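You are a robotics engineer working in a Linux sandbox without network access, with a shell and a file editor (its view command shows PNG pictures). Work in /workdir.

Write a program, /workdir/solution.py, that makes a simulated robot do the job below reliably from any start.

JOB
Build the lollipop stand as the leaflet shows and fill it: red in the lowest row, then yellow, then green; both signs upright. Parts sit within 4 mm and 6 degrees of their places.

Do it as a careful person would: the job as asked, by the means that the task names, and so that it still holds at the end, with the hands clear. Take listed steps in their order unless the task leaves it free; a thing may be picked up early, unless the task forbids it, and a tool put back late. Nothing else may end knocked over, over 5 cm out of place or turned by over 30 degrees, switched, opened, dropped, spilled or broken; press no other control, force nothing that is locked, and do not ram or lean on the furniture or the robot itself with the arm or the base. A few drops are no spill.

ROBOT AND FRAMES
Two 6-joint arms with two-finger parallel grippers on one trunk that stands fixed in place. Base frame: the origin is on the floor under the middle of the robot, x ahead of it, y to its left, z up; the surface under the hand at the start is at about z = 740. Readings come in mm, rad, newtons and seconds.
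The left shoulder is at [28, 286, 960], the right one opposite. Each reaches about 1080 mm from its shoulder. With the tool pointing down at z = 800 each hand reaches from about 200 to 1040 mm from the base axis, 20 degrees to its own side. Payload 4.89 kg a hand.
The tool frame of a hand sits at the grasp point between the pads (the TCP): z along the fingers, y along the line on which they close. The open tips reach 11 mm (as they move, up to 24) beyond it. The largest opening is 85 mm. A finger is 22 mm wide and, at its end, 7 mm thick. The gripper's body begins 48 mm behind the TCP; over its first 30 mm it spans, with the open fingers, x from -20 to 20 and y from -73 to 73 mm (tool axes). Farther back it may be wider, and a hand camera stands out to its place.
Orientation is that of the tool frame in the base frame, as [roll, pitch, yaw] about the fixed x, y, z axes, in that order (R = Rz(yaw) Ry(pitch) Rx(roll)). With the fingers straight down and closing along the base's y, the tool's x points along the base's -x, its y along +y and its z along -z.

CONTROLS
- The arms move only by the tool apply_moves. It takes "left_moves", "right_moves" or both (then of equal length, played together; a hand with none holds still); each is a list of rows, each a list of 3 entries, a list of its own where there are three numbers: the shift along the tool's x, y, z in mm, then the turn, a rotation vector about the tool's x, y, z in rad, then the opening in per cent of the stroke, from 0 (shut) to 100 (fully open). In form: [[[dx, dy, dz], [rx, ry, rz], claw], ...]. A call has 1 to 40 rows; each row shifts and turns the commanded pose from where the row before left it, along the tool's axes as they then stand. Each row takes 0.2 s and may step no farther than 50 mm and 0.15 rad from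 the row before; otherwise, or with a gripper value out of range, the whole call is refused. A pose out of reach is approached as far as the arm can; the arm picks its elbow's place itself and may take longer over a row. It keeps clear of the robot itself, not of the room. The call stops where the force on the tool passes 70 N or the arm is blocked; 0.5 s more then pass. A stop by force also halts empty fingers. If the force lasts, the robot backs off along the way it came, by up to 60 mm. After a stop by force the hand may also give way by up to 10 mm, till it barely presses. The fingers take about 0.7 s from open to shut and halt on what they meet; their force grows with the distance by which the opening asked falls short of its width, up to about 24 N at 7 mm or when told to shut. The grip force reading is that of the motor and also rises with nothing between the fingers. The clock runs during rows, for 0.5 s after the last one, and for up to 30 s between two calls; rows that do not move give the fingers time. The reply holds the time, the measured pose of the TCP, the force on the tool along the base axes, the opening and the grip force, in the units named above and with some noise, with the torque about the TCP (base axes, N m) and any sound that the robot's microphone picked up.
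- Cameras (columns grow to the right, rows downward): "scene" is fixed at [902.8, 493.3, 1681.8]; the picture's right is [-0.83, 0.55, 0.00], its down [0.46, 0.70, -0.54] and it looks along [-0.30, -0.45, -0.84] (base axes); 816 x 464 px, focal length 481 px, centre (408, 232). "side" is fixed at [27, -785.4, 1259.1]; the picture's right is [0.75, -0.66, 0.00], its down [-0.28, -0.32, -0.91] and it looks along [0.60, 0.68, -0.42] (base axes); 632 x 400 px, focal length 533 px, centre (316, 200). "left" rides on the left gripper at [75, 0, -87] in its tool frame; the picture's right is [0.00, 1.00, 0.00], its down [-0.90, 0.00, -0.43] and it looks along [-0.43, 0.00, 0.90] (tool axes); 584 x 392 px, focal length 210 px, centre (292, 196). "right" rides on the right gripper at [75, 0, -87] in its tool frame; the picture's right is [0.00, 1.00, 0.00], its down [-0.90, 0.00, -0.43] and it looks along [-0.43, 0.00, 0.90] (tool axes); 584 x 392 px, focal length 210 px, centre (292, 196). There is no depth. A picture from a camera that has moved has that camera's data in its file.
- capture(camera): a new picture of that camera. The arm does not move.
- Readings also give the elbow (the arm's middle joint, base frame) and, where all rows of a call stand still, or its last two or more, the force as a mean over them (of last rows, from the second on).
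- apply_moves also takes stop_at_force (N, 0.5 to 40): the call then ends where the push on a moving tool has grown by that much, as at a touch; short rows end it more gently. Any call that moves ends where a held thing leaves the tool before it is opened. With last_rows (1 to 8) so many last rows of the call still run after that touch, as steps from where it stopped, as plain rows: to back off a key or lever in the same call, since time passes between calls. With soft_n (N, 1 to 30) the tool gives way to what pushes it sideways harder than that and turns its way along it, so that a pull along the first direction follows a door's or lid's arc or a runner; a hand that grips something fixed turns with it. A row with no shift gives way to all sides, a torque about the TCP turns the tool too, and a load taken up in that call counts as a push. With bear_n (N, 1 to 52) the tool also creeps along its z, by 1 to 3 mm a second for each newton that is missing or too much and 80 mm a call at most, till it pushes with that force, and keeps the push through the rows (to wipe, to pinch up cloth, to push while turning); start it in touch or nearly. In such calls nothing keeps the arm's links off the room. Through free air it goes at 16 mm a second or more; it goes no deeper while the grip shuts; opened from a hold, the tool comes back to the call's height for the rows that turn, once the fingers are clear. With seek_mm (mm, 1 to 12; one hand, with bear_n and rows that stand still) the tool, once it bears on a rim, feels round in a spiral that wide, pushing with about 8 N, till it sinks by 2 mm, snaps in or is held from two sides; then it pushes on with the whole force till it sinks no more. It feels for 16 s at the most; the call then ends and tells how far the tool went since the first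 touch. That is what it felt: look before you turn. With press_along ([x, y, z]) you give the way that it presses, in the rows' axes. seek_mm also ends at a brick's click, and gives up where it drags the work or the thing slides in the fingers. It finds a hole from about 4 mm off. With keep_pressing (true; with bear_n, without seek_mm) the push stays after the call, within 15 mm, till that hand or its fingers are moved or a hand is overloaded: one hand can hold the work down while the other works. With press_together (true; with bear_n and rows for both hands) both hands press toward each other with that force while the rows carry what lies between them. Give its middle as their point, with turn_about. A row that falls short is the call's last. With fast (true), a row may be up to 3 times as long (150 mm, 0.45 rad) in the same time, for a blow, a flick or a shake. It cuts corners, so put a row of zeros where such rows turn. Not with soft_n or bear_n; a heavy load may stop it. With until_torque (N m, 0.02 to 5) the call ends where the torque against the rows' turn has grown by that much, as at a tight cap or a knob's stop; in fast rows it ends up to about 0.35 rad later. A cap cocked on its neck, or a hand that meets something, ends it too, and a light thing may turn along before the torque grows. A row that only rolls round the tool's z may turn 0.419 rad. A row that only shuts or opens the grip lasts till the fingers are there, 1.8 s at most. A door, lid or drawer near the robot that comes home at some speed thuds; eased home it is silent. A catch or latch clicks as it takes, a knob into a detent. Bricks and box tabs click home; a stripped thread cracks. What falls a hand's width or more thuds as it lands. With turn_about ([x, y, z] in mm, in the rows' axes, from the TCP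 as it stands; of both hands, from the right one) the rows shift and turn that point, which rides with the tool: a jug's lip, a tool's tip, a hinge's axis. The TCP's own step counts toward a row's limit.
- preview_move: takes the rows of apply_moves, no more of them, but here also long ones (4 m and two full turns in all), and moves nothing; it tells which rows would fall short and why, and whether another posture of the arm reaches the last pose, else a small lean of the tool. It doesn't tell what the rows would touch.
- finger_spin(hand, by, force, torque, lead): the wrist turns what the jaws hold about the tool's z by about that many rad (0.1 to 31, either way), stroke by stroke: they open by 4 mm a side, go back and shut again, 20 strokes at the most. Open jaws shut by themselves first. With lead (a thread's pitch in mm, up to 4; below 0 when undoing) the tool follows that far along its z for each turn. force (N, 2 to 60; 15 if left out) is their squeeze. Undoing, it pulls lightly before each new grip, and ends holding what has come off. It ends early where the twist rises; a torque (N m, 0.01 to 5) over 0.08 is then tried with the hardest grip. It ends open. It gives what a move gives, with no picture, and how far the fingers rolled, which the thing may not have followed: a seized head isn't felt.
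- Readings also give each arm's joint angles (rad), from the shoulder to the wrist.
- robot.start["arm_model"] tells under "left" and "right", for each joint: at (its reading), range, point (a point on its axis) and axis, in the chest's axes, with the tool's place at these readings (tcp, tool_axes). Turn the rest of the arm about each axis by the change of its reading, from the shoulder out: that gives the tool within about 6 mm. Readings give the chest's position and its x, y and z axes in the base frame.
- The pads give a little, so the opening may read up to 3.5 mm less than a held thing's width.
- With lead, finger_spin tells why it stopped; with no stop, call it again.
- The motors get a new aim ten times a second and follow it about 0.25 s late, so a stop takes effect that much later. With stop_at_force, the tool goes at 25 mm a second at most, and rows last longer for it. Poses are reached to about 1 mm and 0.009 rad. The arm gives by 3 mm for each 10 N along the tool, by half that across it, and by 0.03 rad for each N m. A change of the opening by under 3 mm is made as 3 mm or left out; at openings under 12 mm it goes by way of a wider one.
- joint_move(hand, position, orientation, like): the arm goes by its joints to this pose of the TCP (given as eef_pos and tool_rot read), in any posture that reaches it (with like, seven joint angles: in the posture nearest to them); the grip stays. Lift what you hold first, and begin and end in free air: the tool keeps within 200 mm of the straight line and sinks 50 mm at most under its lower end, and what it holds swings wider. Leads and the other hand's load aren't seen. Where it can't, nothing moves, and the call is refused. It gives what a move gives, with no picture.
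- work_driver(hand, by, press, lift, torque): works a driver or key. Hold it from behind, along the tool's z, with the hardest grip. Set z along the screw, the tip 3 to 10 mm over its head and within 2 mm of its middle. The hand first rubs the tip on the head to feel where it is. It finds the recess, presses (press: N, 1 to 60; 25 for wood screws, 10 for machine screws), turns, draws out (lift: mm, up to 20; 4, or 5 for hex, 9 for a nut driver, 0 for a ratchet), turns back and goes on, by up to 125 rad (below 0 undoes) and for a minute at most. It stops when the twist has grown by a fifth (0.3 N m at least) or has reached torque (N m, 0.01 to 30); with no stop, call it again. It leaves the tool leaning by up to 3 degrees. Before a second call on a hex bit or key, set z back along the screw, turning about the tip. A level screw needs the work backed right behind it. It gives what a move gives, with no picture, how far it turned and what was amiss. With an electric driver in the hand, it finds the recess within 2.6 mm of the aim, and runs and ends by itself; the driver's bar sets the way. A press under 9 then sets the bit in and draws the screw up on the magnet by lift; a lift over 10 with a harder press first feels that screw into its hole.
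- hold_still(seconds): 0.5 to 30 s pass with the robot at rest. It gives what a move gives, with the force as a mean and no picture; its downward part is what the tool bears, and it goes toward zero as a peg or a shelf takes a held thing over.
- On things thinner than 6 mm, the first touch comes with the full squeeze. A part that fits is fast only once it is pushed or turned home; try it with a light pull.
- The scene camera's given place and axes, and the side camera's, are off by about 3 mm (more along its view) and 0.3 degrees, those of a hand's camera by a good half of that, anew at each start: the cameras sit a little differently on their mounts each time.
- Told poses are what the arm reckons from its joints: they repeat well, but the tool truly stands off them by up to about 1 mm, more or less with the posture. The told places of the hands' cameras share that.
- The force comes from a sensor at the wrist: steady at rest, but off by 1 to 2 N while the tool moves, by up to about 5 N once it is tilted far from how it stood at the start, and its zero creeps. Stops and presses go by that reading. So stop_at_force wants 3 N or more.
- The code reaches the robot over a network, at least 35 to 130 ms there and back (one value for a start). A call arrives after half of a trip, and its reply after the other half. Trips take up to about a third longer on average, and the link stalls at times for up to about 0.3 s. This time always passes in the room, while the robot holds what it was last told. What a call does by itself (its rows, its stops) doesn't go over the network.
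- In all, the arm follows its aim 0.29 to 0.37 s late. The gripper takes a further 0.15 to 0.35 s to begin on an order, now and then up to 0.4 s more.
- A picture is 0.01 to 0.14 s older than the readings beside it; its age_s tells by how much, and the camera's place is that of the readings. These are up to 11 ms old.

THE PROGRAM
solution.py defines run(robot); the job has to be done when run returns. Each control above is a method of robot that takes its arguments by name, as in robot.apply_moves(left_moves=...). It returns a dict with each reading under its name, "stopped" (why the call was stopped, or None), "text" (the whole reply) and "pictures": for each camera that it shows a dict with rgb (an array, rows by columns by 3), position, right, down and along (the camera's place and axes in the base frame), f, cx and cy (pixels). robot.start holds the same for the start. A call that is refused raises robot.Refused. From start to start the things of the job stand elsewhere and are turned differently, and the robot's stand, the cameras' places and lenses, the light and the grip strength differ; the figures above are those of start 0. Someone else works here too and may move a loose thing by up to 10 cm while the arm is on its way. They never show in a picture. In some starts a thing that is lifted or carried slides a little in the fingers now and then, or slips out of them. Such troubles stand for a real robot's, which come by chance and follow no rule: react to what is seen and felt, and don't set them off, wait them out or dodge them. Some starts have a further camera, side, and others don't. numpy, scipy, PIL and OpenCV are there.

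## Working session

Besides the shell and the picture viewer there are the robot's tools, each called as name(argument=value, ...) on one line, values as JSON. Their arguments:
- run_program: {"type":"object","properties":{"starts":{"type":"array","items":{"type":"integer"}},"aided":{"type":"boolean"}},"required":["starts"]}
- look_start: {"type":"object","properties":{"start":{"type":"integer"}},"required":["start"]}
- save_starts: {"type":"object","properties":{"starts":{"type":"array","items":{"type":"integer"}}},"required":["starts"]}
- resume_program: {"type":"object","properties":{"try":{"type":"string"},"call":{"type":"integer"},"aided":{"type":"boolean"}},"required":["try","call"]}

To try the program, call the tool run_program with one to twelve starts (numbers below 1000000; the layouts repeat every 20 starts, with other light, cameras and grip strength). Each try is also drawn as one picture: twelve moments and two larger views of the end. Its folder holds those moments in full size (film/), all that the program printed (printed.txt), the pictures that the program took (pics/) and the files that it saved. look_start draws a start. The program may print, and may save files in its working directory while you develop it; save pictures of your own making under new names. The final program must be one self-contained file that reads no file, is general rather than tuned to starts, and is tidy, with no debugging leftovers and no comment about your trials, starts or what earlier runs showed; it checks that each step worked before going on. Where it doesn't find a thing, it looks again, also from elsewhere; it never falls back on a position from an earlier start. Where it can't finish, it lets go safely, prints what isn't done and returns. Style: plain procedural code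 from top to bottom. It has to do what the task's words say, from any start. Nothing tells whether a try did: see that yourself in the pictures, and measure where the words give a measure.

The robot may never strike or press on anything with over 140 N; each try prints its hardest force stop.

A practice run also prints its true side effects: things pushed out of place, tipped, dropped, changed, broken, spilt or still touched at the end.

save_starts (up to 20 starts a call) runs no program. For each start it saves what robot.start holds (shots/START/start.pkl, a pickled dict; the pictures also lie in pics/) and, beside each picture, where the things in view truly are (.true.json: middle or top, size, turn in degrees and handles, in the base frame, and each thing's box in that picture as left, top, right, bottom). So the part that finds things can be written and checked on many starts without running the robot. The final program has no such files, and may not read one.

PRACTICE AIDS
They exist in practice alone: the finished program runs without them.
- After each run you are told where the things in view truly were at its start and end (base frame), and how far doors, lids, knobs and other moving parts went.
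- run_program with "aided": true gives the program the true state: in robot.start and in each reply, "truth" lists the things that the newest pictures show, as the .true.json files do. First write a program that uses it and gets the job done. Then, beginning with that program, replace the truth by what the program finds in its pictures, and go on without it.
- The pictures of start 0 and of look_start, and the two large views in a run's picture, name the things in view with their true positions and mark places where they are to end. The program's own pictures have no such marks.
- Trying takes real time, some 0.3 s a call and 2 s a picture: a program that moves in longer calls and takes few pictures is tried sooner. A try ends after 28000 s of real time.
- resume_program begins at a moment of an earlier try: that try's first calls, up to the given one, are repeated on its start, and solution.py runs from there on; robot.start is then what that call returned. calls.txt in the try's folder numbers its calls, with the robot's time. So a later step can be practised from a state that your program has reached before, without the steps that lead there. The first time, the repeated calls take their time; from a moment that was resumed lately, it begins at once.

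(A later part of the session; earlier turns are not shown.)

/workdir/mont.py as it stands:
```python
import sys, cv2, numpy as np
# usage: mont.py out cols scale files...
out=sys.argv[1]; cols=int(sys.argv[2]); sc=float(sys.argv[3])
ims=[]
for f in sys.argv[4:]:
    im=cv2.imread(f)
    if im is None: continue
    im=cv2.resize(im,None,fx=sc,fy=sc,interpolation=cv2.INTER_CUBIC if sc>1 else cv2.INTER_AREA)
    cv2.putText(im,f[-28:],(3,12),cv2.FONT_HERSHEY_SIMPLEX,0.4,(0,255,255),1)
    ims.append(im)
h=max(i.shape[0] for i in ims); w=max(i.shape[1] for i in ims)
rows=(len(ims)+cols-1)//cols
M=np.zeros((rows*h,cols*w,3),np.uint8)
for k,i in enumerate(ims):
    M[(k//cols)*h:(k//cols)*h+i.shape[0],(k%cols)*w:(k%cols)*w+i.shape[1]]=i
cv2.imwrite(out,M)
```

View /workdir/v/a.png

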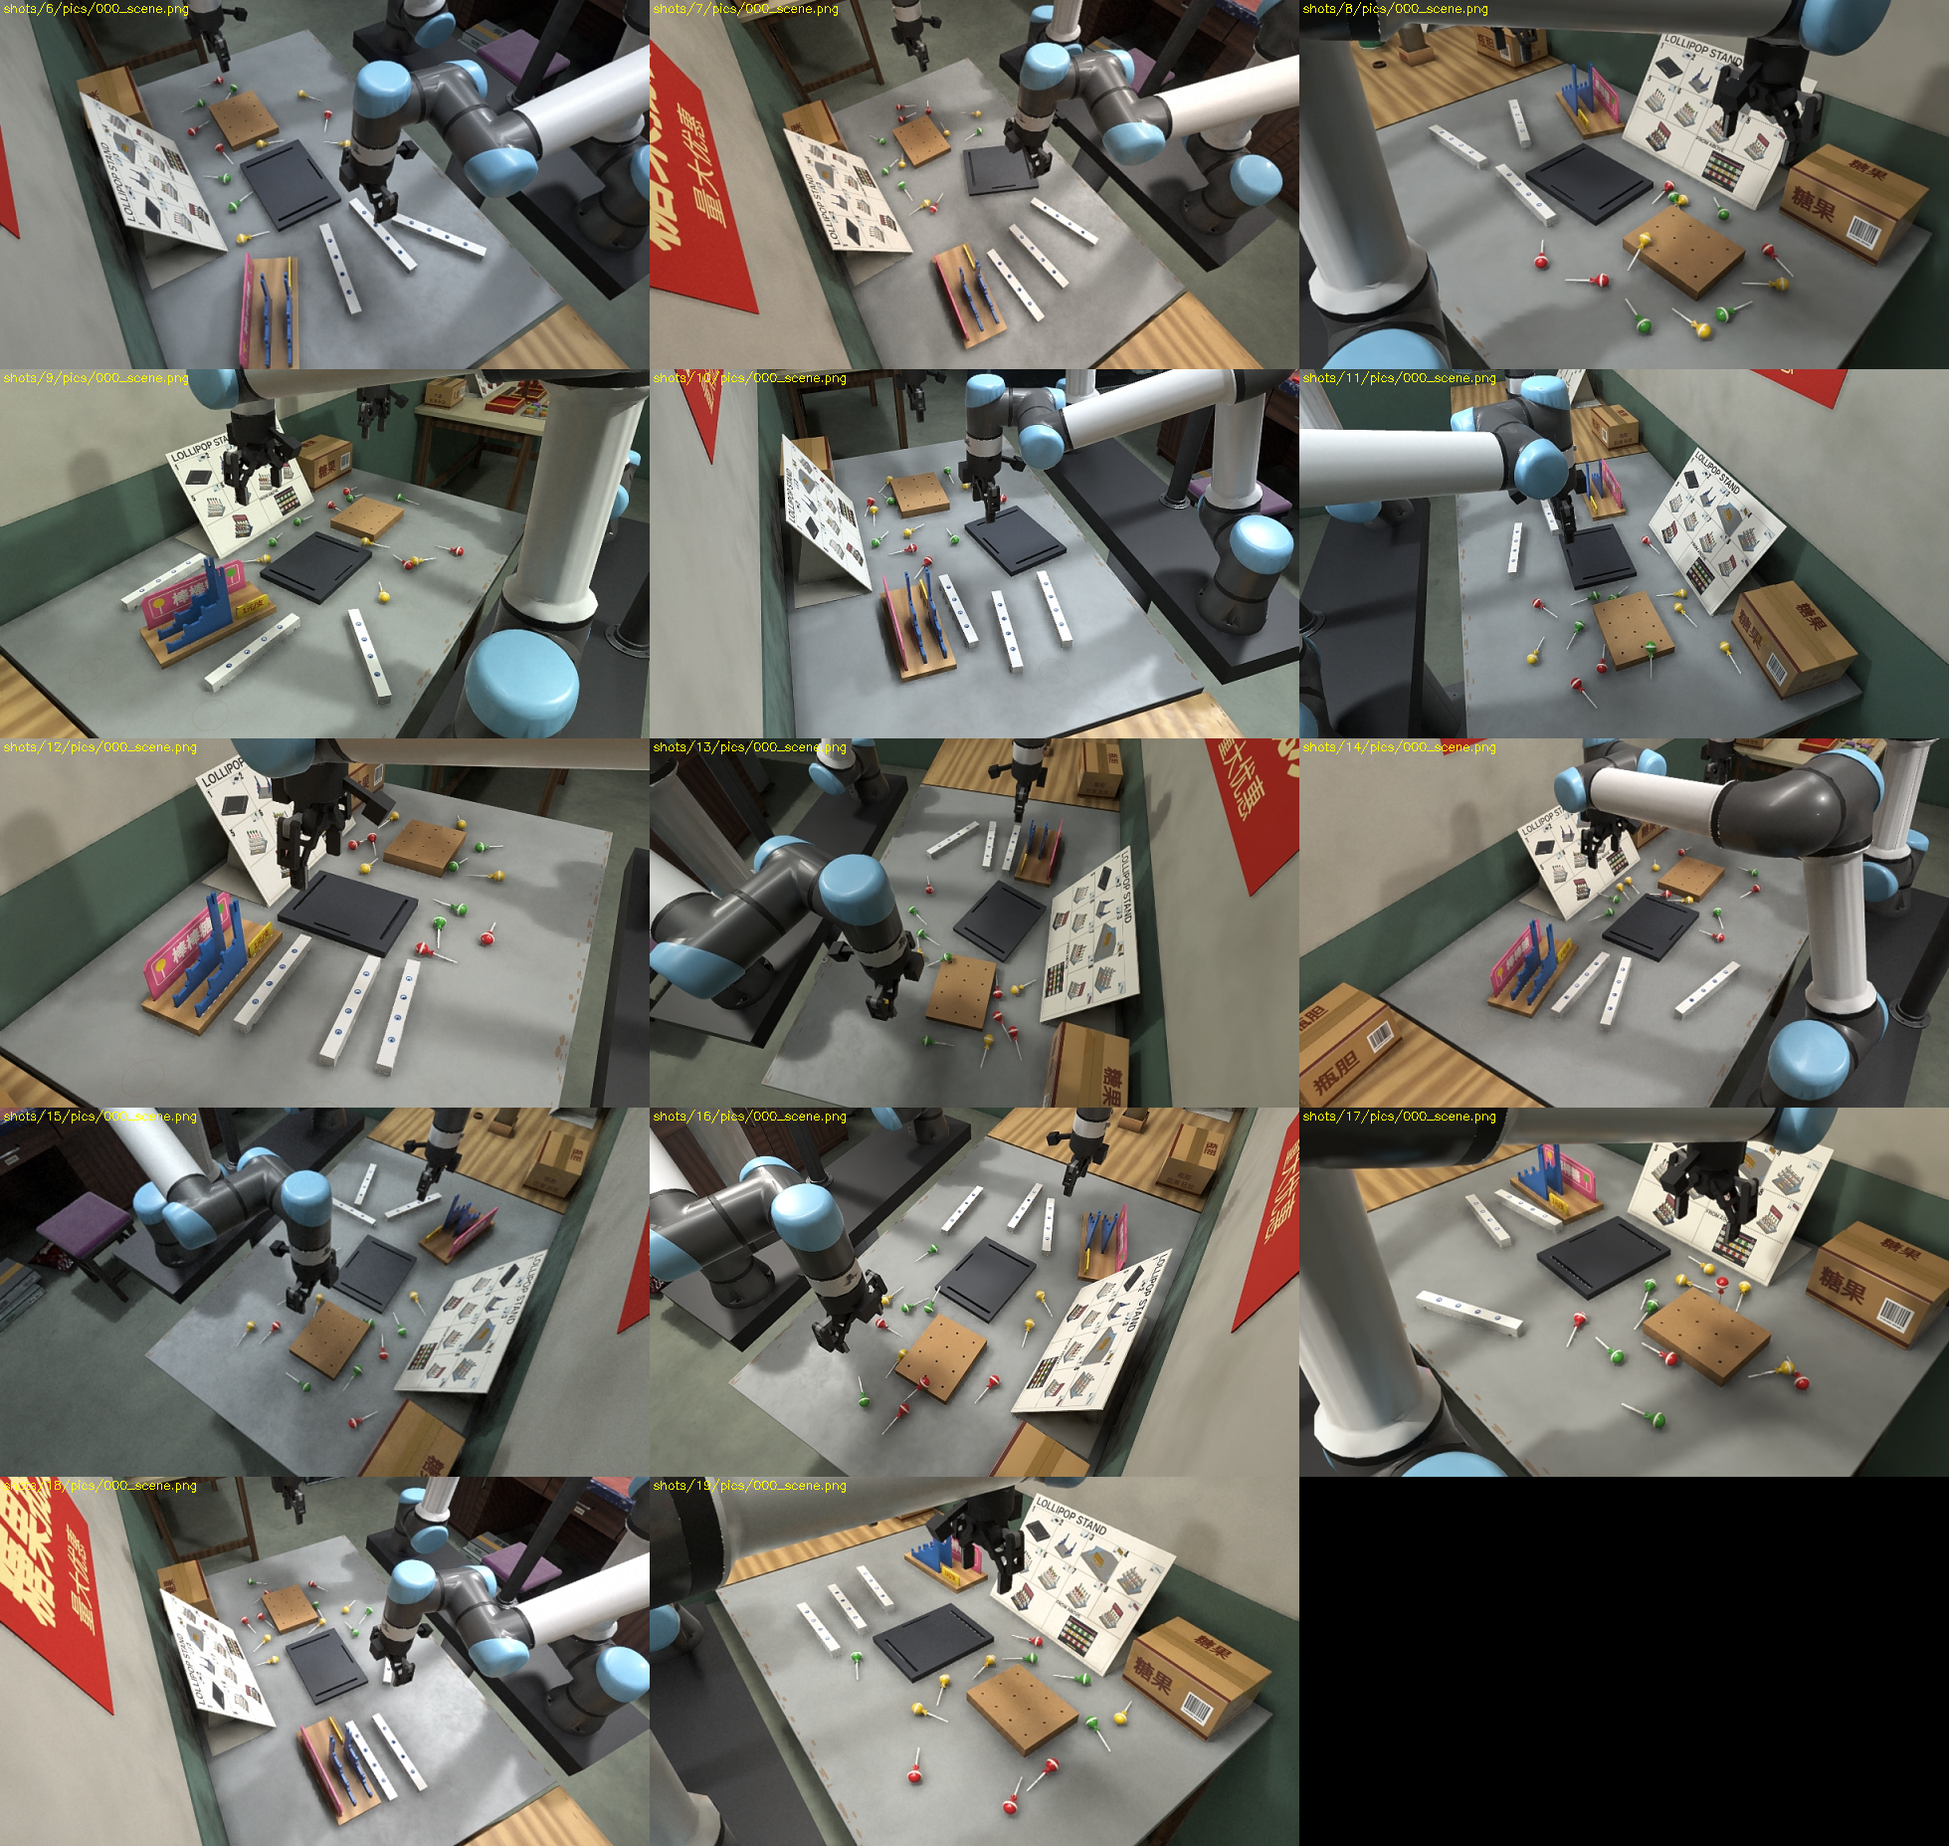

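```bash
cd /workdir; cat > geo.py <<'E'
import numpy as np, json, pickle, cv2
def ray(p,u,v):
    d=np.array(p['along'])+np.array(p['right'])*(u-p['cx'])/p['f']+np.array(p['down'])*(v-p['cy'])/p['f']
    return d/np.linalg.norm(d)
def onz(p,u,v,z):
    d=ray(p,u,v); o=np.array(p['position']); return o+d*(z-o[2])/d[2]
def proj(p,X):
    d=np.asarray(X,float)-np.array(p['position']); z=d@np.array(p['along'])
    return np.stack([p['cx']+p['f']*(d@np.array(p['right']))/z,p['cy']+p['f']*(d@np.array(p['down']))/z],-1)
def tri(obs):
    A=np.zeros((3,3));b=np.zeros(3)
    for p,u,v in obs:
        d=ray(p,u,v);M=np.eye(3)-np.outer(d,d);A+=M;b+=M@np.array(p['position'])
    return np.linalg.solve(A,b)
def load(f):
    p=json.load(open(f.replace('.png','.json'))); p['rgb']=cv2.imread(f)[:,:,::-1].copy()
    for k in ('position','right','down','along'): p[k]=np.array(p[k])
    return p
def start(s): return pickle.load(open(f'/workdir/shots/{s}/start.pkl','rb'))
E
python3 - <<'E'
from geo import *
P=start(0)['pictures']
print(onz(P['scene'],311,338,740), onz(P['scene'],240,218,740))
print(tri([(P['scene'],188,329),(P['side'],384,68)]),tri([(P['scene'],111,154),(P['side'],553,97)]))
for uv in [(385,47),(720,385),(180,125),(230,440)]: print(onz(P['scene'],*uv,740))
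E
```

```text
[875.24370049  92.69185692 740.        ] [ 879.38493243 -265.51003812  740.        ]
[1023.88075837   98.76158948 1006.55591724] [1030.77741257 -320.70005375 1007.63977269]
[ 252.5739433  -620.37482676  740.        ]
[259.21195033 612.9536611  740.        ]
[ 894.94495056 -642.96967134  740.        ]
[1087.35487445  184.50188278  740.        ]
```

```bash
cd /workdir; cat > lib0.py <<'E'
import numpy as np, cv2, time
from scipy.spatial.transform import Rotation as Rot
S={}
def Rz(a): return Rot.from_euler('z',a,degrees=True).as_matrix()
def Ry(a): return Rot.from_euler('y',a,degrees=True).as_matrix()
def Rx(a): return Rot.from_euler('x',a,degrees=True).as_matrix()
DOWN=np.diag([-1.,1,-1])
def pose(h):
    r=S['r']; return np.array(r[h+'_eef_pos'],float), Rot.from_euler('xyz',r[h+'_tool_rot']).as_matrix()
def init(robot):
    S['robot']=robot; S['r']=robot.start; S['claw']={h:robot.start[h+'_finger_gap']/85*100 for h in ('left','right')}
    for h in ('left','right'): S['claw'][h]=min(100,S['claw'][h])
def rows_to(h,wps,claw=None,step=45,rstep=0.14):
    p,R=pose(h); rows=[]
    c=S['claw'][h] if claw is None else claw
    S['claw'][h]=c
    for (p1,R1) in wps:
        p1=np.array(p1,float)
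        rv=Rot.from_matrix(R.T@R1).as_rotvec()
        n=int(max(1,np.ceil(np.linalg.norm(p1-p)/step),np.ceil(np.linalg.norm(rv)/rstep)))
        d=(p1-p)/n
        for i in range(n):
            rows.append([list(map(float,R.T@d)),list(map(float,rv/n)),float(c)])
            R=R@Rot.from_rotvec(rv/n).as_matrix()
        p=p1
    return rows
def play(h,rows,**kw):
    for i in range(0,len(rows),40):
        r=S['robot'].apply_moves(**{h+'_moves':rows[i:i+40]},**kw); S['r']=r
        if r['stopped']: print('STOP',r['stopped']); break
    return r
def go(h,p,R,claw=None,step=45,**kw):
    r=play(h,rows_to(h,[(p,R)],claw,step),**kw)
    q,Q=pose(h)
    print(h,'go',np.round(p,1),'err',np.round(q-p,1),np.round(np.degrees(Rot.from_matrix(Q@R.T).as_rotvec()),2),'F',r[h+'_wrist_force'],'gap',r[h+'_finger_gap'],'t',r['time'],list(r['pictures']))
    return r
def snap(c):
    r=S['robot'].capture(camera=c); S['r']={**S['r'],**r}; return r['pictures'][c]
CAMP=np.array([75,0,-87.])
def campose(cp,R):
    return np.array(cp,float)-R@CAMP, R
E
cat > exp.py <<'E'
def run(robot):
    init(robot)
    go('left',[500,350,1050],DOWN)
    R=Ry(-35)@DOWN
    n=np.array([-.866,0,.5]); up=np.array([.5,0,.866])
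    c0=np.array([952,-110,873.])
    r=go('right',*campose(c0+n*260,R)); print(r['text'])
    r=robot.capture(camera='right'); print(r['text'], r.keys())
    for v in (70,-10,-70):
        for y in (150,50,-50,-150):
            go('right',*campose(c0+n*150+up*(v-10)+[0,y,0],R)); snap('right')
E
cat lib0.py exp.py > solution.py
```

```text
(no output)
```

run_program(starts=[0])

```text
start 0: the program ran to its end; ended at 25 s after 27 calls; force stops 0; side effects: none; picture: runs/002_start0/film.png
truly, at the start (base frame, mm): stand base middle [503.0, -7.0, 749.0], turned -92.0 degrees; stepped cheek middle [766.0, 316.0, 826.0], turned -107.0 degrees; stepped cheek middle [722.0, 329.0, 826.0], turned -107.0 degrees; price plate middle [686.0, 209.0, 767.0], turned -107.0 degrees; pink sign middle [797.0, 265.0, 793.0], turned -107.0 degrees; white rail middle [546.0, 263.0, 752.0], turned -92.0 degrees; strawberry lollipop middle [819.0, -335.0, 748.0], turned -89.0 degrees; strawberry lollipop middle [664.0, 8.0, 748.0], turned 20.0 degrees; strawberry lollipop middle [753.0, -193.0, 748.0], turned 80.0 degrees; strawberry lollipop middle [659.0, -101.0, 748.0], turned 90.0 degrees; white rail middle [618.0, 306.0, 752.0], turned -90.0 degrees; lemon lollipop middle [781.0, -445.0, 748.0], turned 177.0 degrees; lemon lollipop middle [736.0, 56.0, 748.0], turned 77.0 degrees; lemon lollipop middle [805.0, -265.0, 748.0], turned 162.0 degrees; lemon lollipop middle [636.0, -449.0, 748.0], turned -30.0 degrees; white rail middle [421.0, 286.0, 752.0], turned 125.0 degrees
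truly, at the end (base frame, mm): stand base middle [503.0, -7.0, 749.0], turned -92.0 degrees; stepped cheek middle [766.0, 316.0, 826.0], turned -107.0 degrees; stepped cheek middle [722.0, 329.0, 826.0], turned -107.0 degrees; price plate middle [686.0, 209.0, 767.0], turned -107.0 degrees; pink sign middle [797.0, 265.0, 793.0], turned -107.0 degrees; white rail middle [546.0, 263.0, 752.0], turned -92.0 degrees; strawberry lollipop middle [819.0, -335.0, 748.0], turned -89.0 degrees; strawberry lollipop middle [664.0, 8.0, 748.0], turned 20.0 degrees; strawberry lollipop middle [753.0, -193.0, 748.0], turned 80.0 degrees; strawberry lollipop middle [659.0, -101.0, 748.0], turned 90.0 degrees; white rail middle [618.0, 306.0, 752.0], turned -90.0 degrees; lemon lollipop middle [781.0, -445.0, 748.0], turned 177.0 degrees; lemon lollipop middle [736.0, 56.0, 748.0], turned 77.0 degrees; lemon lollipop middle [805.0, -265.0, 748.0], turned 162.0 degrees; lemon lollipop middle [636.0, -449.0, 748.0], turned -30.0 degrees; white rail middle [421.0, 286.0, 752.0], turned 125.0 degrees
left go [ 500  350 1050] err [ 0.  -0.3  0.2] [-0.21 -0.11  0.09] F [-0.2, -0.6, -0.2] gap 85.2 t 1.7 []
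right go [ 838.2 -110.   974.8] err [-0.2  0.4  0. ] [-0.03  0.28 -0.28] F [-0.9, -1.4, -0.5] gap 85.2 t 3.8 []
time: 3.8
left_eef_pos: [500.3, 349.6, 1050.1]
left_tool_rot: [3.142, 0.0, -3.14]
left_wrist_force: [0.0, -0.6, 0.6]
left_wrist_torque: [0.06, -0.03, -0.01]
left_finger_gap: 85.2
left_grasp_force: 0.1
left_joint angles: [-0.147, -0.133, 0.0, 1.934, 1.799, 1.571, -0.147]
left_elbow: [5.0, 405.1, 1380.9]
right_eef_pos: [838.0, -109.6, 974.8]
right_tool_rot: [-3.141, 0.606, 3.137]
right_wrist_force: [-0.9, -1.4, -0.5]
right_wrist_torque: [0.12, -0.15, 0.13]
right_finger_gap: 85.2
right_grasp_force: 0.0
right_joint angles: [0.264, 0.672, 0.0, 1.36, 2.621, 1.723, 0.222]
right_elbow: [314.0, -343.9, 1293.0]
right joints allow a turn about the tool's z of: [2.793, -3.142]
chest position: [0.1, 0.3, 959.9]
chest axes: [[1.0, 0.0001, 0.0], [-0.0001, 1.0, 0.0], [0.0, 0.0, 1.0]]
taken dict_keys(['stopped', 'text', 'taken', 'pictures'])
right go [963.4  40.  971.7] err [-0.2 -0.4  0.8] [ 0.08 -0.29  0.26] F [-0.4, -1.4, -0.3] gap 85.2 t 5.9 []
right go [963.4 -60.  971.7] err [-0.   0.1 -0.2] [ 0.07  0.11 -0.04] F [-0.4, -1.8, -0.8] gap 85.2 t 7.4 []
right go [ 963.4 -160.   971.7] err [-0.8  0.  -0.2] [ 0.07 -0.01  0.08] F [-0.3, -1.5, -1.1] gap 85.2 t 8.7 []
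right go [ 963.4 -260.   971.7] err [0.6 0.4 0.9] [ 0.07 -0.01  0.08] F [0.2, -1.0, -1.2] gap 85.2 t 10.1 []
right go [923.4  40.  902.4] err [ 1.4 -0.7 -1.1] [ 0.02 -0.01 -0.08] F [-0.2, -1.3, -1.3] gap 85.2 t 13.1 []
right go [923.4 -60.  902.4] err [-0.4  0.9  0.2] [ 0.02 -0.01 -0.08] F [-0.2, -1.3, -1.1] gap 85.2 t 15.3 []
right go [ 923.4 -160.   902.4] err [-0.5  0.2  0.4] [ 0.07 -0.01  0.08] F [-0.4, -0.7, -1.0] gap 85.2 t 16.7 []
right go [ 923.4 -260.   902.4] err [ 0.3 -0.3  0.5] [ 0.07 -0.01  0.08] F [-0.3, -1.3, -0.9] gap 85.2 t 18.1 []
right go [893.4  40.  850.5] err [ 1.   0.1 -1.5] [-0.31 -0.24 -0.13] F [-0.6, -1.4, -0.9] gap 85.2 t 20.4 []
right go [893.4 -60.  850.5] err [ 0.5 -0.7  0.1] [-0.02  0.11  0.02] F [-0.3, -1.5, -0.8] gap 85.2 t 21.7 []
right go [ 893.4 -160.   850.5] err [-0.7  0.1 -0.3] [ 0.03 -0.01 -0.  ] F [-0.2, -1.0, -0.7] gap 85.2 t 23.1 []
right go [ 893.4 -260.   850.5] err [0.6 0.5 0.6] [ 0.07 -0.01  0.14] F [-0.3, -0.9, -1.0] gap 85.2 t 24.4 []
```

```bash
cd /workdir; ls runs/002_start0 runs/002_start0/pics; cat runs/002_start0/calls.txt | head; cat > ortho.py <<'E'
from geo import *
import glob,sys
def ortho(p,c,ax,ay,w,h,s):
    u=(np.arange(int(w*s))/s-w/2); v=(np.arange(int(h*s))/s-h/2)
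    X=np.array(c)+u[None,:,None]*np.array(ax)+v[:,None,None]*np.array(ay)
    q=proj(p,X).astype(np.float32)
    return cv2.remap(p['rgb'],q[...,0]-.5,q[...,1]-.5,cv2.INTER_CUBIC)
E
python3 - <<'E'
from ortho import *
fs=sorted(glob.glob('runs/002_start0/pics/*right.png'))
print(fs)
ims=[]
k=len(fs)-12
for v in (70,-10,-70):
    row=[]
    for y in (150,50,-50,-150):
        p=load(fs[k]);k+=1
        c=np.array([952,-110+y,873.])+np.array([.5,0,.866])*v
        row.append(ortho(p,c,[0,-1,0],[-.5,0,-.866],125,105,4))
    ims.append(np.hstack(row))
cv2.imwrite('v/a.png',np.vstack(ims)[:,:,::-1])
E
```

```text
runs/002_start0:
calls.txt
film
film.png
pics
printed.txt
solution.py

runs/002_start0/pics:
000_left.json
000_left.png
000_right.json
000_right.png
000_scene.json
000_scene.png
000_side.json
000_side.png
003_right.json
003_right.png
006_right.json
006_right.png
008_right.json
008_right.png
010_right.json
010_right.png
012_right.json
012_right.png
015_right.json
015_right.png
017_right.json
017_right.png
019_right.json
019_right.png
021_right.json
021_right.png
024_right.json
024_right.png
026_right.json
026_right.png
028_right.json
028_right.png
031_right.json
031_right.png
1 1.7 s apply_moves
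2 3.8 s apply_moves
3 3.9 s capture
4 5.9 s apply_moves
5 6.0 s capture
6 7.4 s apply_moves
7 7.4 s capture
8 8.7 s apply_moves
9 8.8 s capture
10 10.1 s apply_moves
['runs/002_start0/pics/000_right.png', 'runs/002_start0/pics/003_right.png', 'runs/002_start0/pics/006_right.png', 'runs/002_start0/pics/008_right.png', 'runs/002_start0/pics/010_right.png', 'runs/002_start0/pics/012_right.png', 'runs/002_start0/pics/015_right.png', 'runs/002_start0/pics/017_right.png', 'runs/002_start0/pics/019_right.png', 'runs/002_start0/pics/021_right.png', 'runs/002_start0/pics/024_right.png', 'runs/002_start0/pics/026_right.png', 'runs/002_start0/pics/028_right.png', 'runs/002_start0/pics/031_right.png']
```

View /workdir/v/a.png

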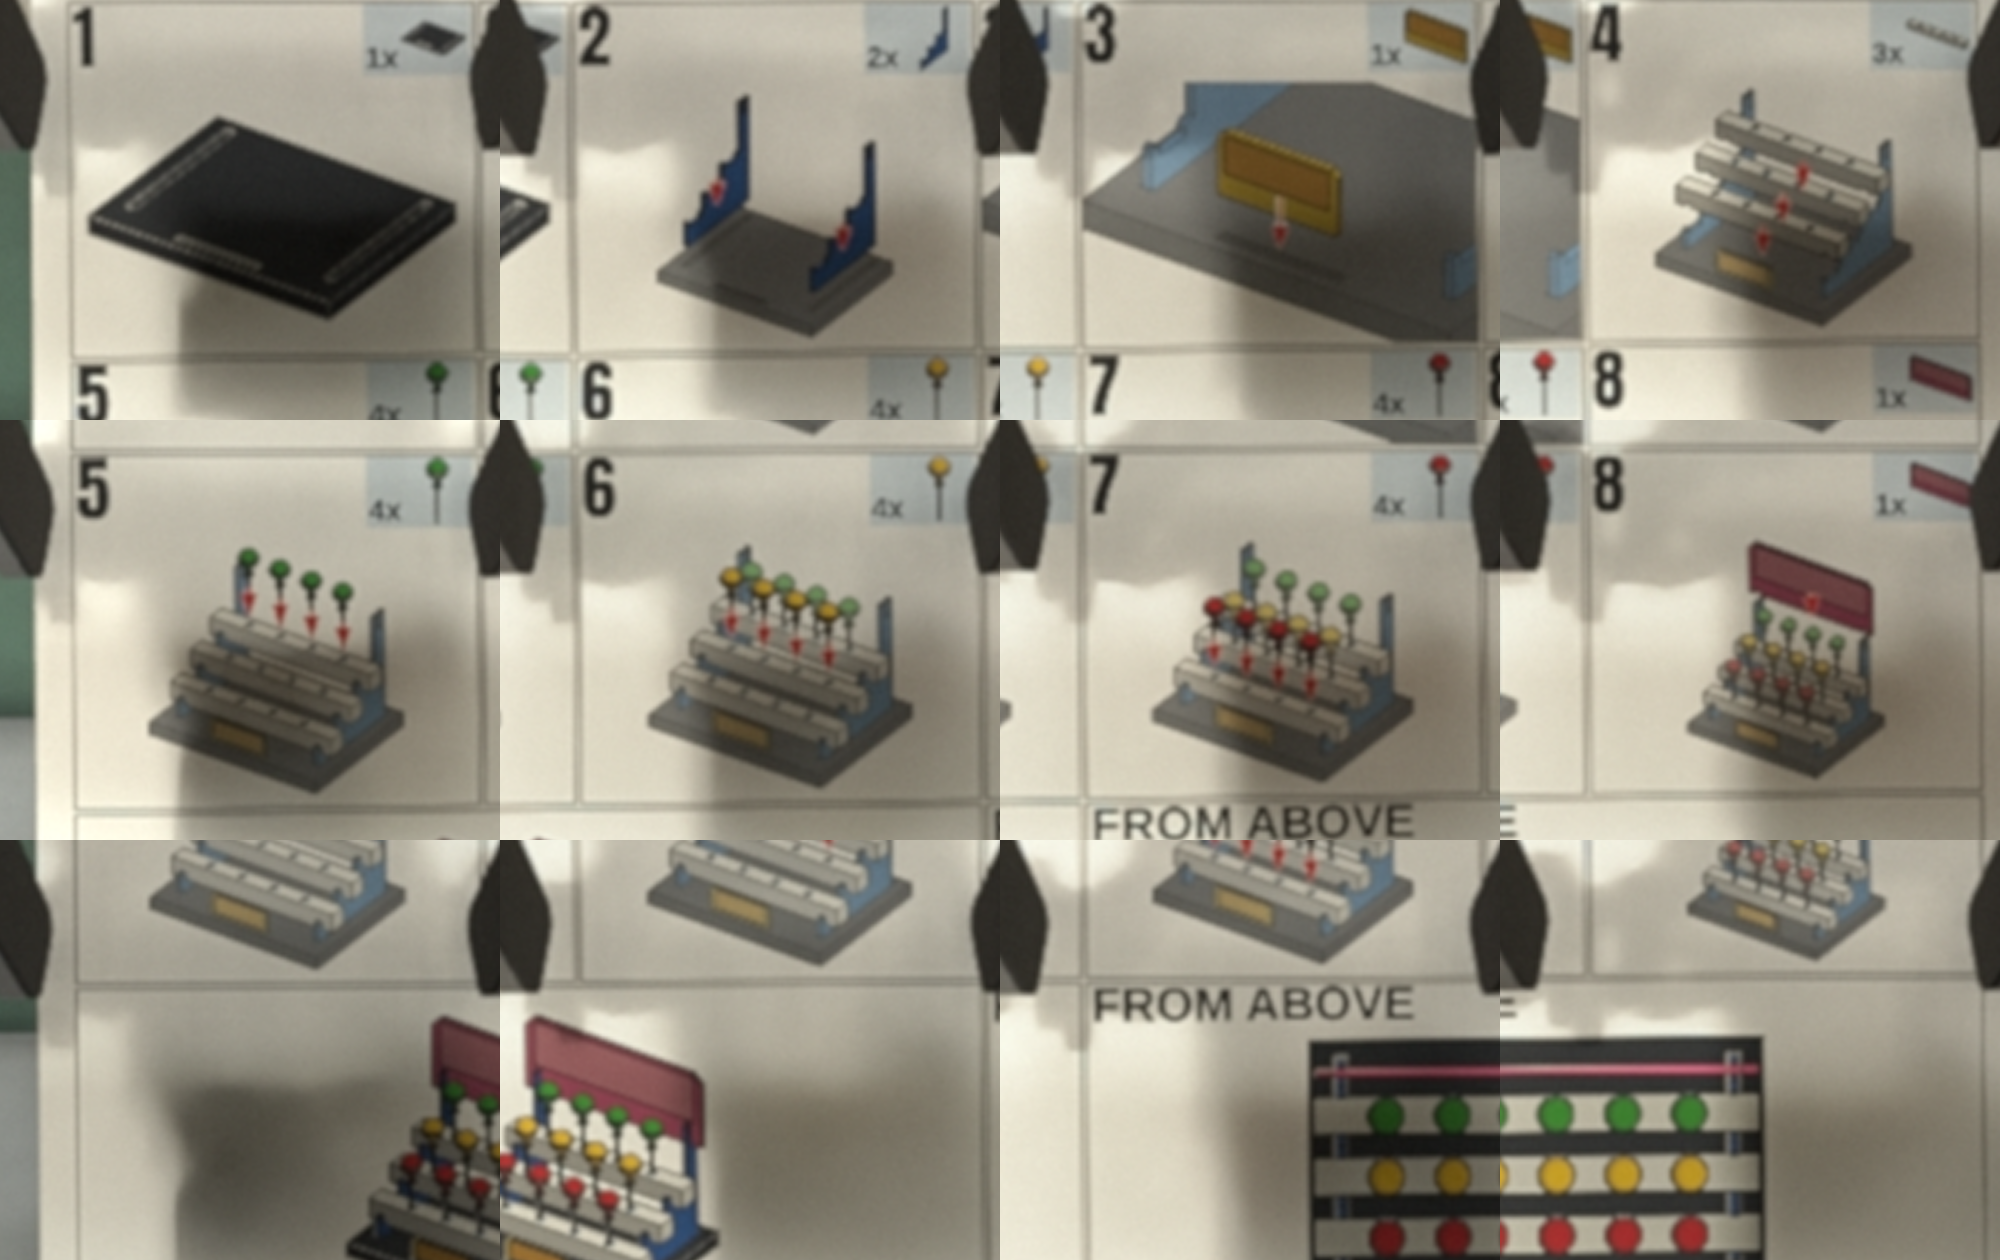

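```bash
cd /workdir; cat > exp.py <<'E'
def look(h,target,d,az,el,claw=None):
    # camera at distance d, looking along azimuth az, el degrees below the horizontal, target 15 deg above the optical axis
    tilt=90-el-25.4-12
    R=Rz(az)@Ry(-tilt)@DOWN
    v=Rz(az)@np.array([np.cos(np.radians(el)),0,-np.sin(np.radians(el))])
    R=Rz(az)@Ry(-(90-el-25.4+15))@DOWN
    go(h,*campose(np.array(target)-v*d,R),claw=claw); return snap(h)
def run(robot):
    init(robot)
    go('right',[500,-400,1050],DOWN)
    # cheek
    c=np.array([722,329,826.]); n=Rz(-17)@[1,0,0]; t=Rz(-17)@[0,1,0]
    look('left',c+[0,0,0],200,-17,25)
    look('left',c+t*30+[0,0,-20],165,-17,25)
    look('left',c-t*50+[0,0,50],155,-17,25)
    look('left',c-t*120+[0,0,-50],175,-17,35)
    look('left',c+[0,0,50],220,-17,80)
    look('left',[546,263,765],190,-2,25)
    look('left',[546,363,765],160,-2,30)
    look('left',[546,263,765],160,-2,90)
    look('left',[546,283,765],135,-2,65)
    look('left',[503,-7,758],200,-2,90)
    look('left',[503,93,758],150,-2,90)
    look('left',[430,-7,758],150,-2,90)
    look('left',[503,93,758],150,-92,90)
    look('left',[503,93,758],150,-92,60)
    go('left',[500,350,1050],DOWN)
    look('right',[664,8,750],140,20,65)
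    look('right',[664,8,750],140,20,90)
    look('right',[736,56,750],140,77,90)
    look('right',[680,-290,760],220,0,90)
    look('right',[680,-290,760],180,0,40)
E
cat lib0.py exp.py > solution.py
```

```text
(no output)
```

run_program(starts=[0])

```text
start 0: the program ran to its end; ended at 50 s after 40 calls; force stops 0; side effects: none; picture: runs/003_start0/film.png
truly, at the start (base frame, mm): stand base middle [503.0, -7.0, 749.0], turned -92.0 degrees; stepped cheek middle [766.0, 316.0, 826.0], turned -107.0 degrees; stepped cheek middle [722.0, 329.0, 826.0], turned -107.0 degrees; price plate middle [686.0, 209.0, 767.0], turned -107.0 degrees; pink sign middle [797.0, 265.0, 793.0], turned -107.0 degrees; white rail middle [546.0, 263.0, 752.0], turned -92.0 degrees; strawberry lollipop middle [819.0, -335.0, 748.0], turned -89.0 degrees; strawberry lollipop middle [664.0, 8.0, 748.0], turned 20.0 degrees; strawberry lollipop middle [753.0, -193.0, 748.0], turned 80.0 degrees; strawberry lollipop middle [659.0, -101.0, 748.0], turned 90.0 degrees; white rail middle [618.0, 306.0, 752.0], turned -90.0 degrees; lemon lollipop middle [781.0, -445.0, 748.0], turned 177.0 degrees; lemon lollipop middle [736.0, 56.0, 748.0], turned 77.0 degrees; lemon lollipop middle [805.0, -265.0, 748.0], turned 162.0 degrees; lemon lollipop middle [636.0, -449.0, 748.0], turned -30.0 degrees; white rail middle [421.0, 286.0, 752.0], turned 125.0 degrees
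truly, at the end (base frame, mm): stand base middle [503.0, -7.0, 749.0], turned -92.0 degrees; stepped cheek middle [766.0, 316.0, 826.0], turned -107.0 degrees; stepped cheek middle [729.0, 327.0, 826.0], turned -107.0 degrees; price plate middle [686.0, 209.0, 767.0], turned -107.0 degrees; pink sign middle [797.0, 265.0, 793.0], turned -107.0 degrees; white rail middle [546.0, 263.0, 752.0], turned -92.0 degrees; strawberry lollipop middle [819.0, -335.0, 748.0], turned -89.0 degrees; strawberry lollipop middle [664.0, 8.0, 748.0], turned 20.0 degrees; strawberry lollipop middle [753.0, -193.0, 748.0], turned 80.0 degrees; strawberry lollipop middle [659.0, -101.0, 748.0], turned 90.0 degrees; white rail middle [618.0, 306.0, 752.0], turned -90.0 degrees; lemon lollipop middle [781.0, -445.0, 748.0], turned 177.0 degrees; lemon lollipop middle [736.0, 56.0, 748.0], turned 77.0 degrees; lemon lollipop middle [805.0, -265.0, 748.0], turned 162.0 degrees; lemon lollipop middle [636.0, -449.0, 748.0], turned -30.0 degrees; white rail middle [421.0, 286.0, 752.0], turned 125.0 degrees
right go [ 500 -400 1050] err [-0.7 -0.2 -0.3] [ 0.21 -0.06 -0.03] F [-0.1, 0.8, 0.2] gap 85.2 t 1.5 []
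left go [658.  348.6 921.3] err [-0.2 -0.2 -0.3] [0.05 0.1  0.03] F [-2.6, 0.0, 2.1] gap 85.2 t 3.8 []
left go [697.1 368.  886.5] err [0.2 0.2 0. ] [-0.11  0.03 -0.16] F [-2.5, -0.1, 1.8] gap 85.2 t 5.0 []
left go [682.4 288.8 952.2] err [-0.4 -0.2  0.2] [-0.05  0.01  0.05] F [-2.6, 0.5, 1.6] gap 85.2 t 6.3 []
left go [659.3 222.7 867.1] err [ 1.1 -0.4 -0.5] [ 0.03 -0.4  -0.13] F [-1.6, 0.2, 1.4] gap 85.2 t 7.7 []
left go [ 756.6  318.4 1005.1] err [-0.1  0.3  0.7] [0.12 0.08 0.29] F [0.0, -0.1, -0.5] gap 85.2 t 9.7 []
left go [488.2 265.  856. ] err [ 0.3  0.1 -1.2] [0.02 0.11 0.04] F [-2.2, 0.0, 2.1] gap 85.2 t 12.9 []
left go [522.3 363.8 845.7] err [-0.3  0.3  0.3] [ 0.21 -0.03  0.03] F [-2.3, 0.4, 1.6] gap 85.2 t 15.2 []
left go [604.  261.  825.9] err [-0.2  0.8  1. ] [-0.2  -0.02 -0.35] F [-0.1, -0.6, -0.2] gap 85.2 t 18.4 []
left go [583.4 281.7 822.1] err [-0.2 -1.1  0.3] [-0.19  0.23  0.02] F [-1.1, 0.1, 1.0] gap 85.2 t 20.9 []
left go [561.   -9.  858.9] err [ 1.7  0.9 -1.2] [-0.1  -0.31  0.32] F [-0.3, -0.5, -0.1] gap 85.2 t 23.9 []
left go [561.   91.  808.9] err [-0.4 -0.3  0.3] [ 0.04  0.08 -0.22] F [1.5, -0.9, -0.2] gap 85.2 t 25.4 []
left go [488.   -9.  808.9] err [0.6 0.  0.1] [0.21 0.08 0.27] F [0.5, -1.1, -1.0] gap 85.2 t 26.8 []
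left go [501.   35.  808.9] err [-0.4 -1.   0.4] [-0.32 -0.08 -0.24] F [0.1, 0.1, 0.6] gap 85.2 t 30.9 []
left go [502.1  68.2 831.1] err [ 0.2  0.5 -0.3] [0.29 0.01 0.11] F [-0.1, -0.4, -0.9] gap 85.2 t 32.4 []
left go [ 500  350 1050] err [-0.3 -0.3 -0.4] [-0.09 -0.    0.32] F [-0.3, 0.1, -0.1] gap 85.2 t 35.6 []
right go [697.2  20.1 811.6] err [ 0.6  0.3 -0.1] [ 0.09  0.02 -0.18] F [-0.6, -0.3, -0.7] gap 85.2 t 38.8 []
right go [718.6  27.9 790.9] err [-0.3 -0.3  0.8] [-0.31 -0.08 -0.14] F [-0.3, 1.0, 0.2] gap 85.2 t 40.4 []
right go [749.1 112.6 790.9] err [ 0.  -0.3 -0.3] [ 0.19  0.45 -0.11] F [0.2, 0.4, 0.2] gap 85.2 t 42.8 []
right go [ 738.1 -290.   880.9] err [ 2.3  0.8 -0.4] [ 0.09 -0.37  0.36] F [0.2, 1.1, -0.3] gap 85.2 t 46.4 []
right go [ 655.4 -290.   856.5] err [-0.2 -0.6  0. ] [-0.07  0.18 -0.09] F [-0.4, -1.8, -0.7] gap 85.2 t 49.5 []
```

```bash
cd /workdir; ls runs/003_start0/pics/*.png | tr '\n' ' '; python3 mont.py v/a.png 2 1.6 $(ls runs/003_start0/pics/*left.png | sed -n 2,7p);  python3 mont.py v/b.png 2 1.6 $(ls runs/003_start0/pics/*left.png | sed -n 8,15p); python3 mont.py v/c.png 2 1.6 $(ls runs/003_start0/pics/*right.png | sed -n 2,7p)
```

```text
runs/003_start0/pics/000_left.png runs/003_start0/pics/000_right.png runs/003_start0/pics/000_scene.png runs/003_start0/pics/000_side.png runs/003_start0/pics/003_left.png runs/003_start0/pics/005_left.png runs/003_start0/pics/008_left.png runs/003_start0/pics/010_left.png runs/003_start0/pics/012_left.png runs/003_start0/pics/015_left.png runs/003_start0/pics/017_left.png runs/003_start0/pics/020_left.png runs/003_start0/pics/022_left.png runs/003_start0/pics/025_left.png runs/003_start0/pics/027_left.png runs/003_start0/pics/029_left.png runs/003_start0/pics/032_left.png runs/003_start0/pics/034_left.png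 runs/003_start0/pics/038_right.png runs/003_start0/pics/040_right.png runs/003_start0/pics/042_right.png runs/003_start0/pics/045_right.png runs/003_start0/pics/047_right.png 
```

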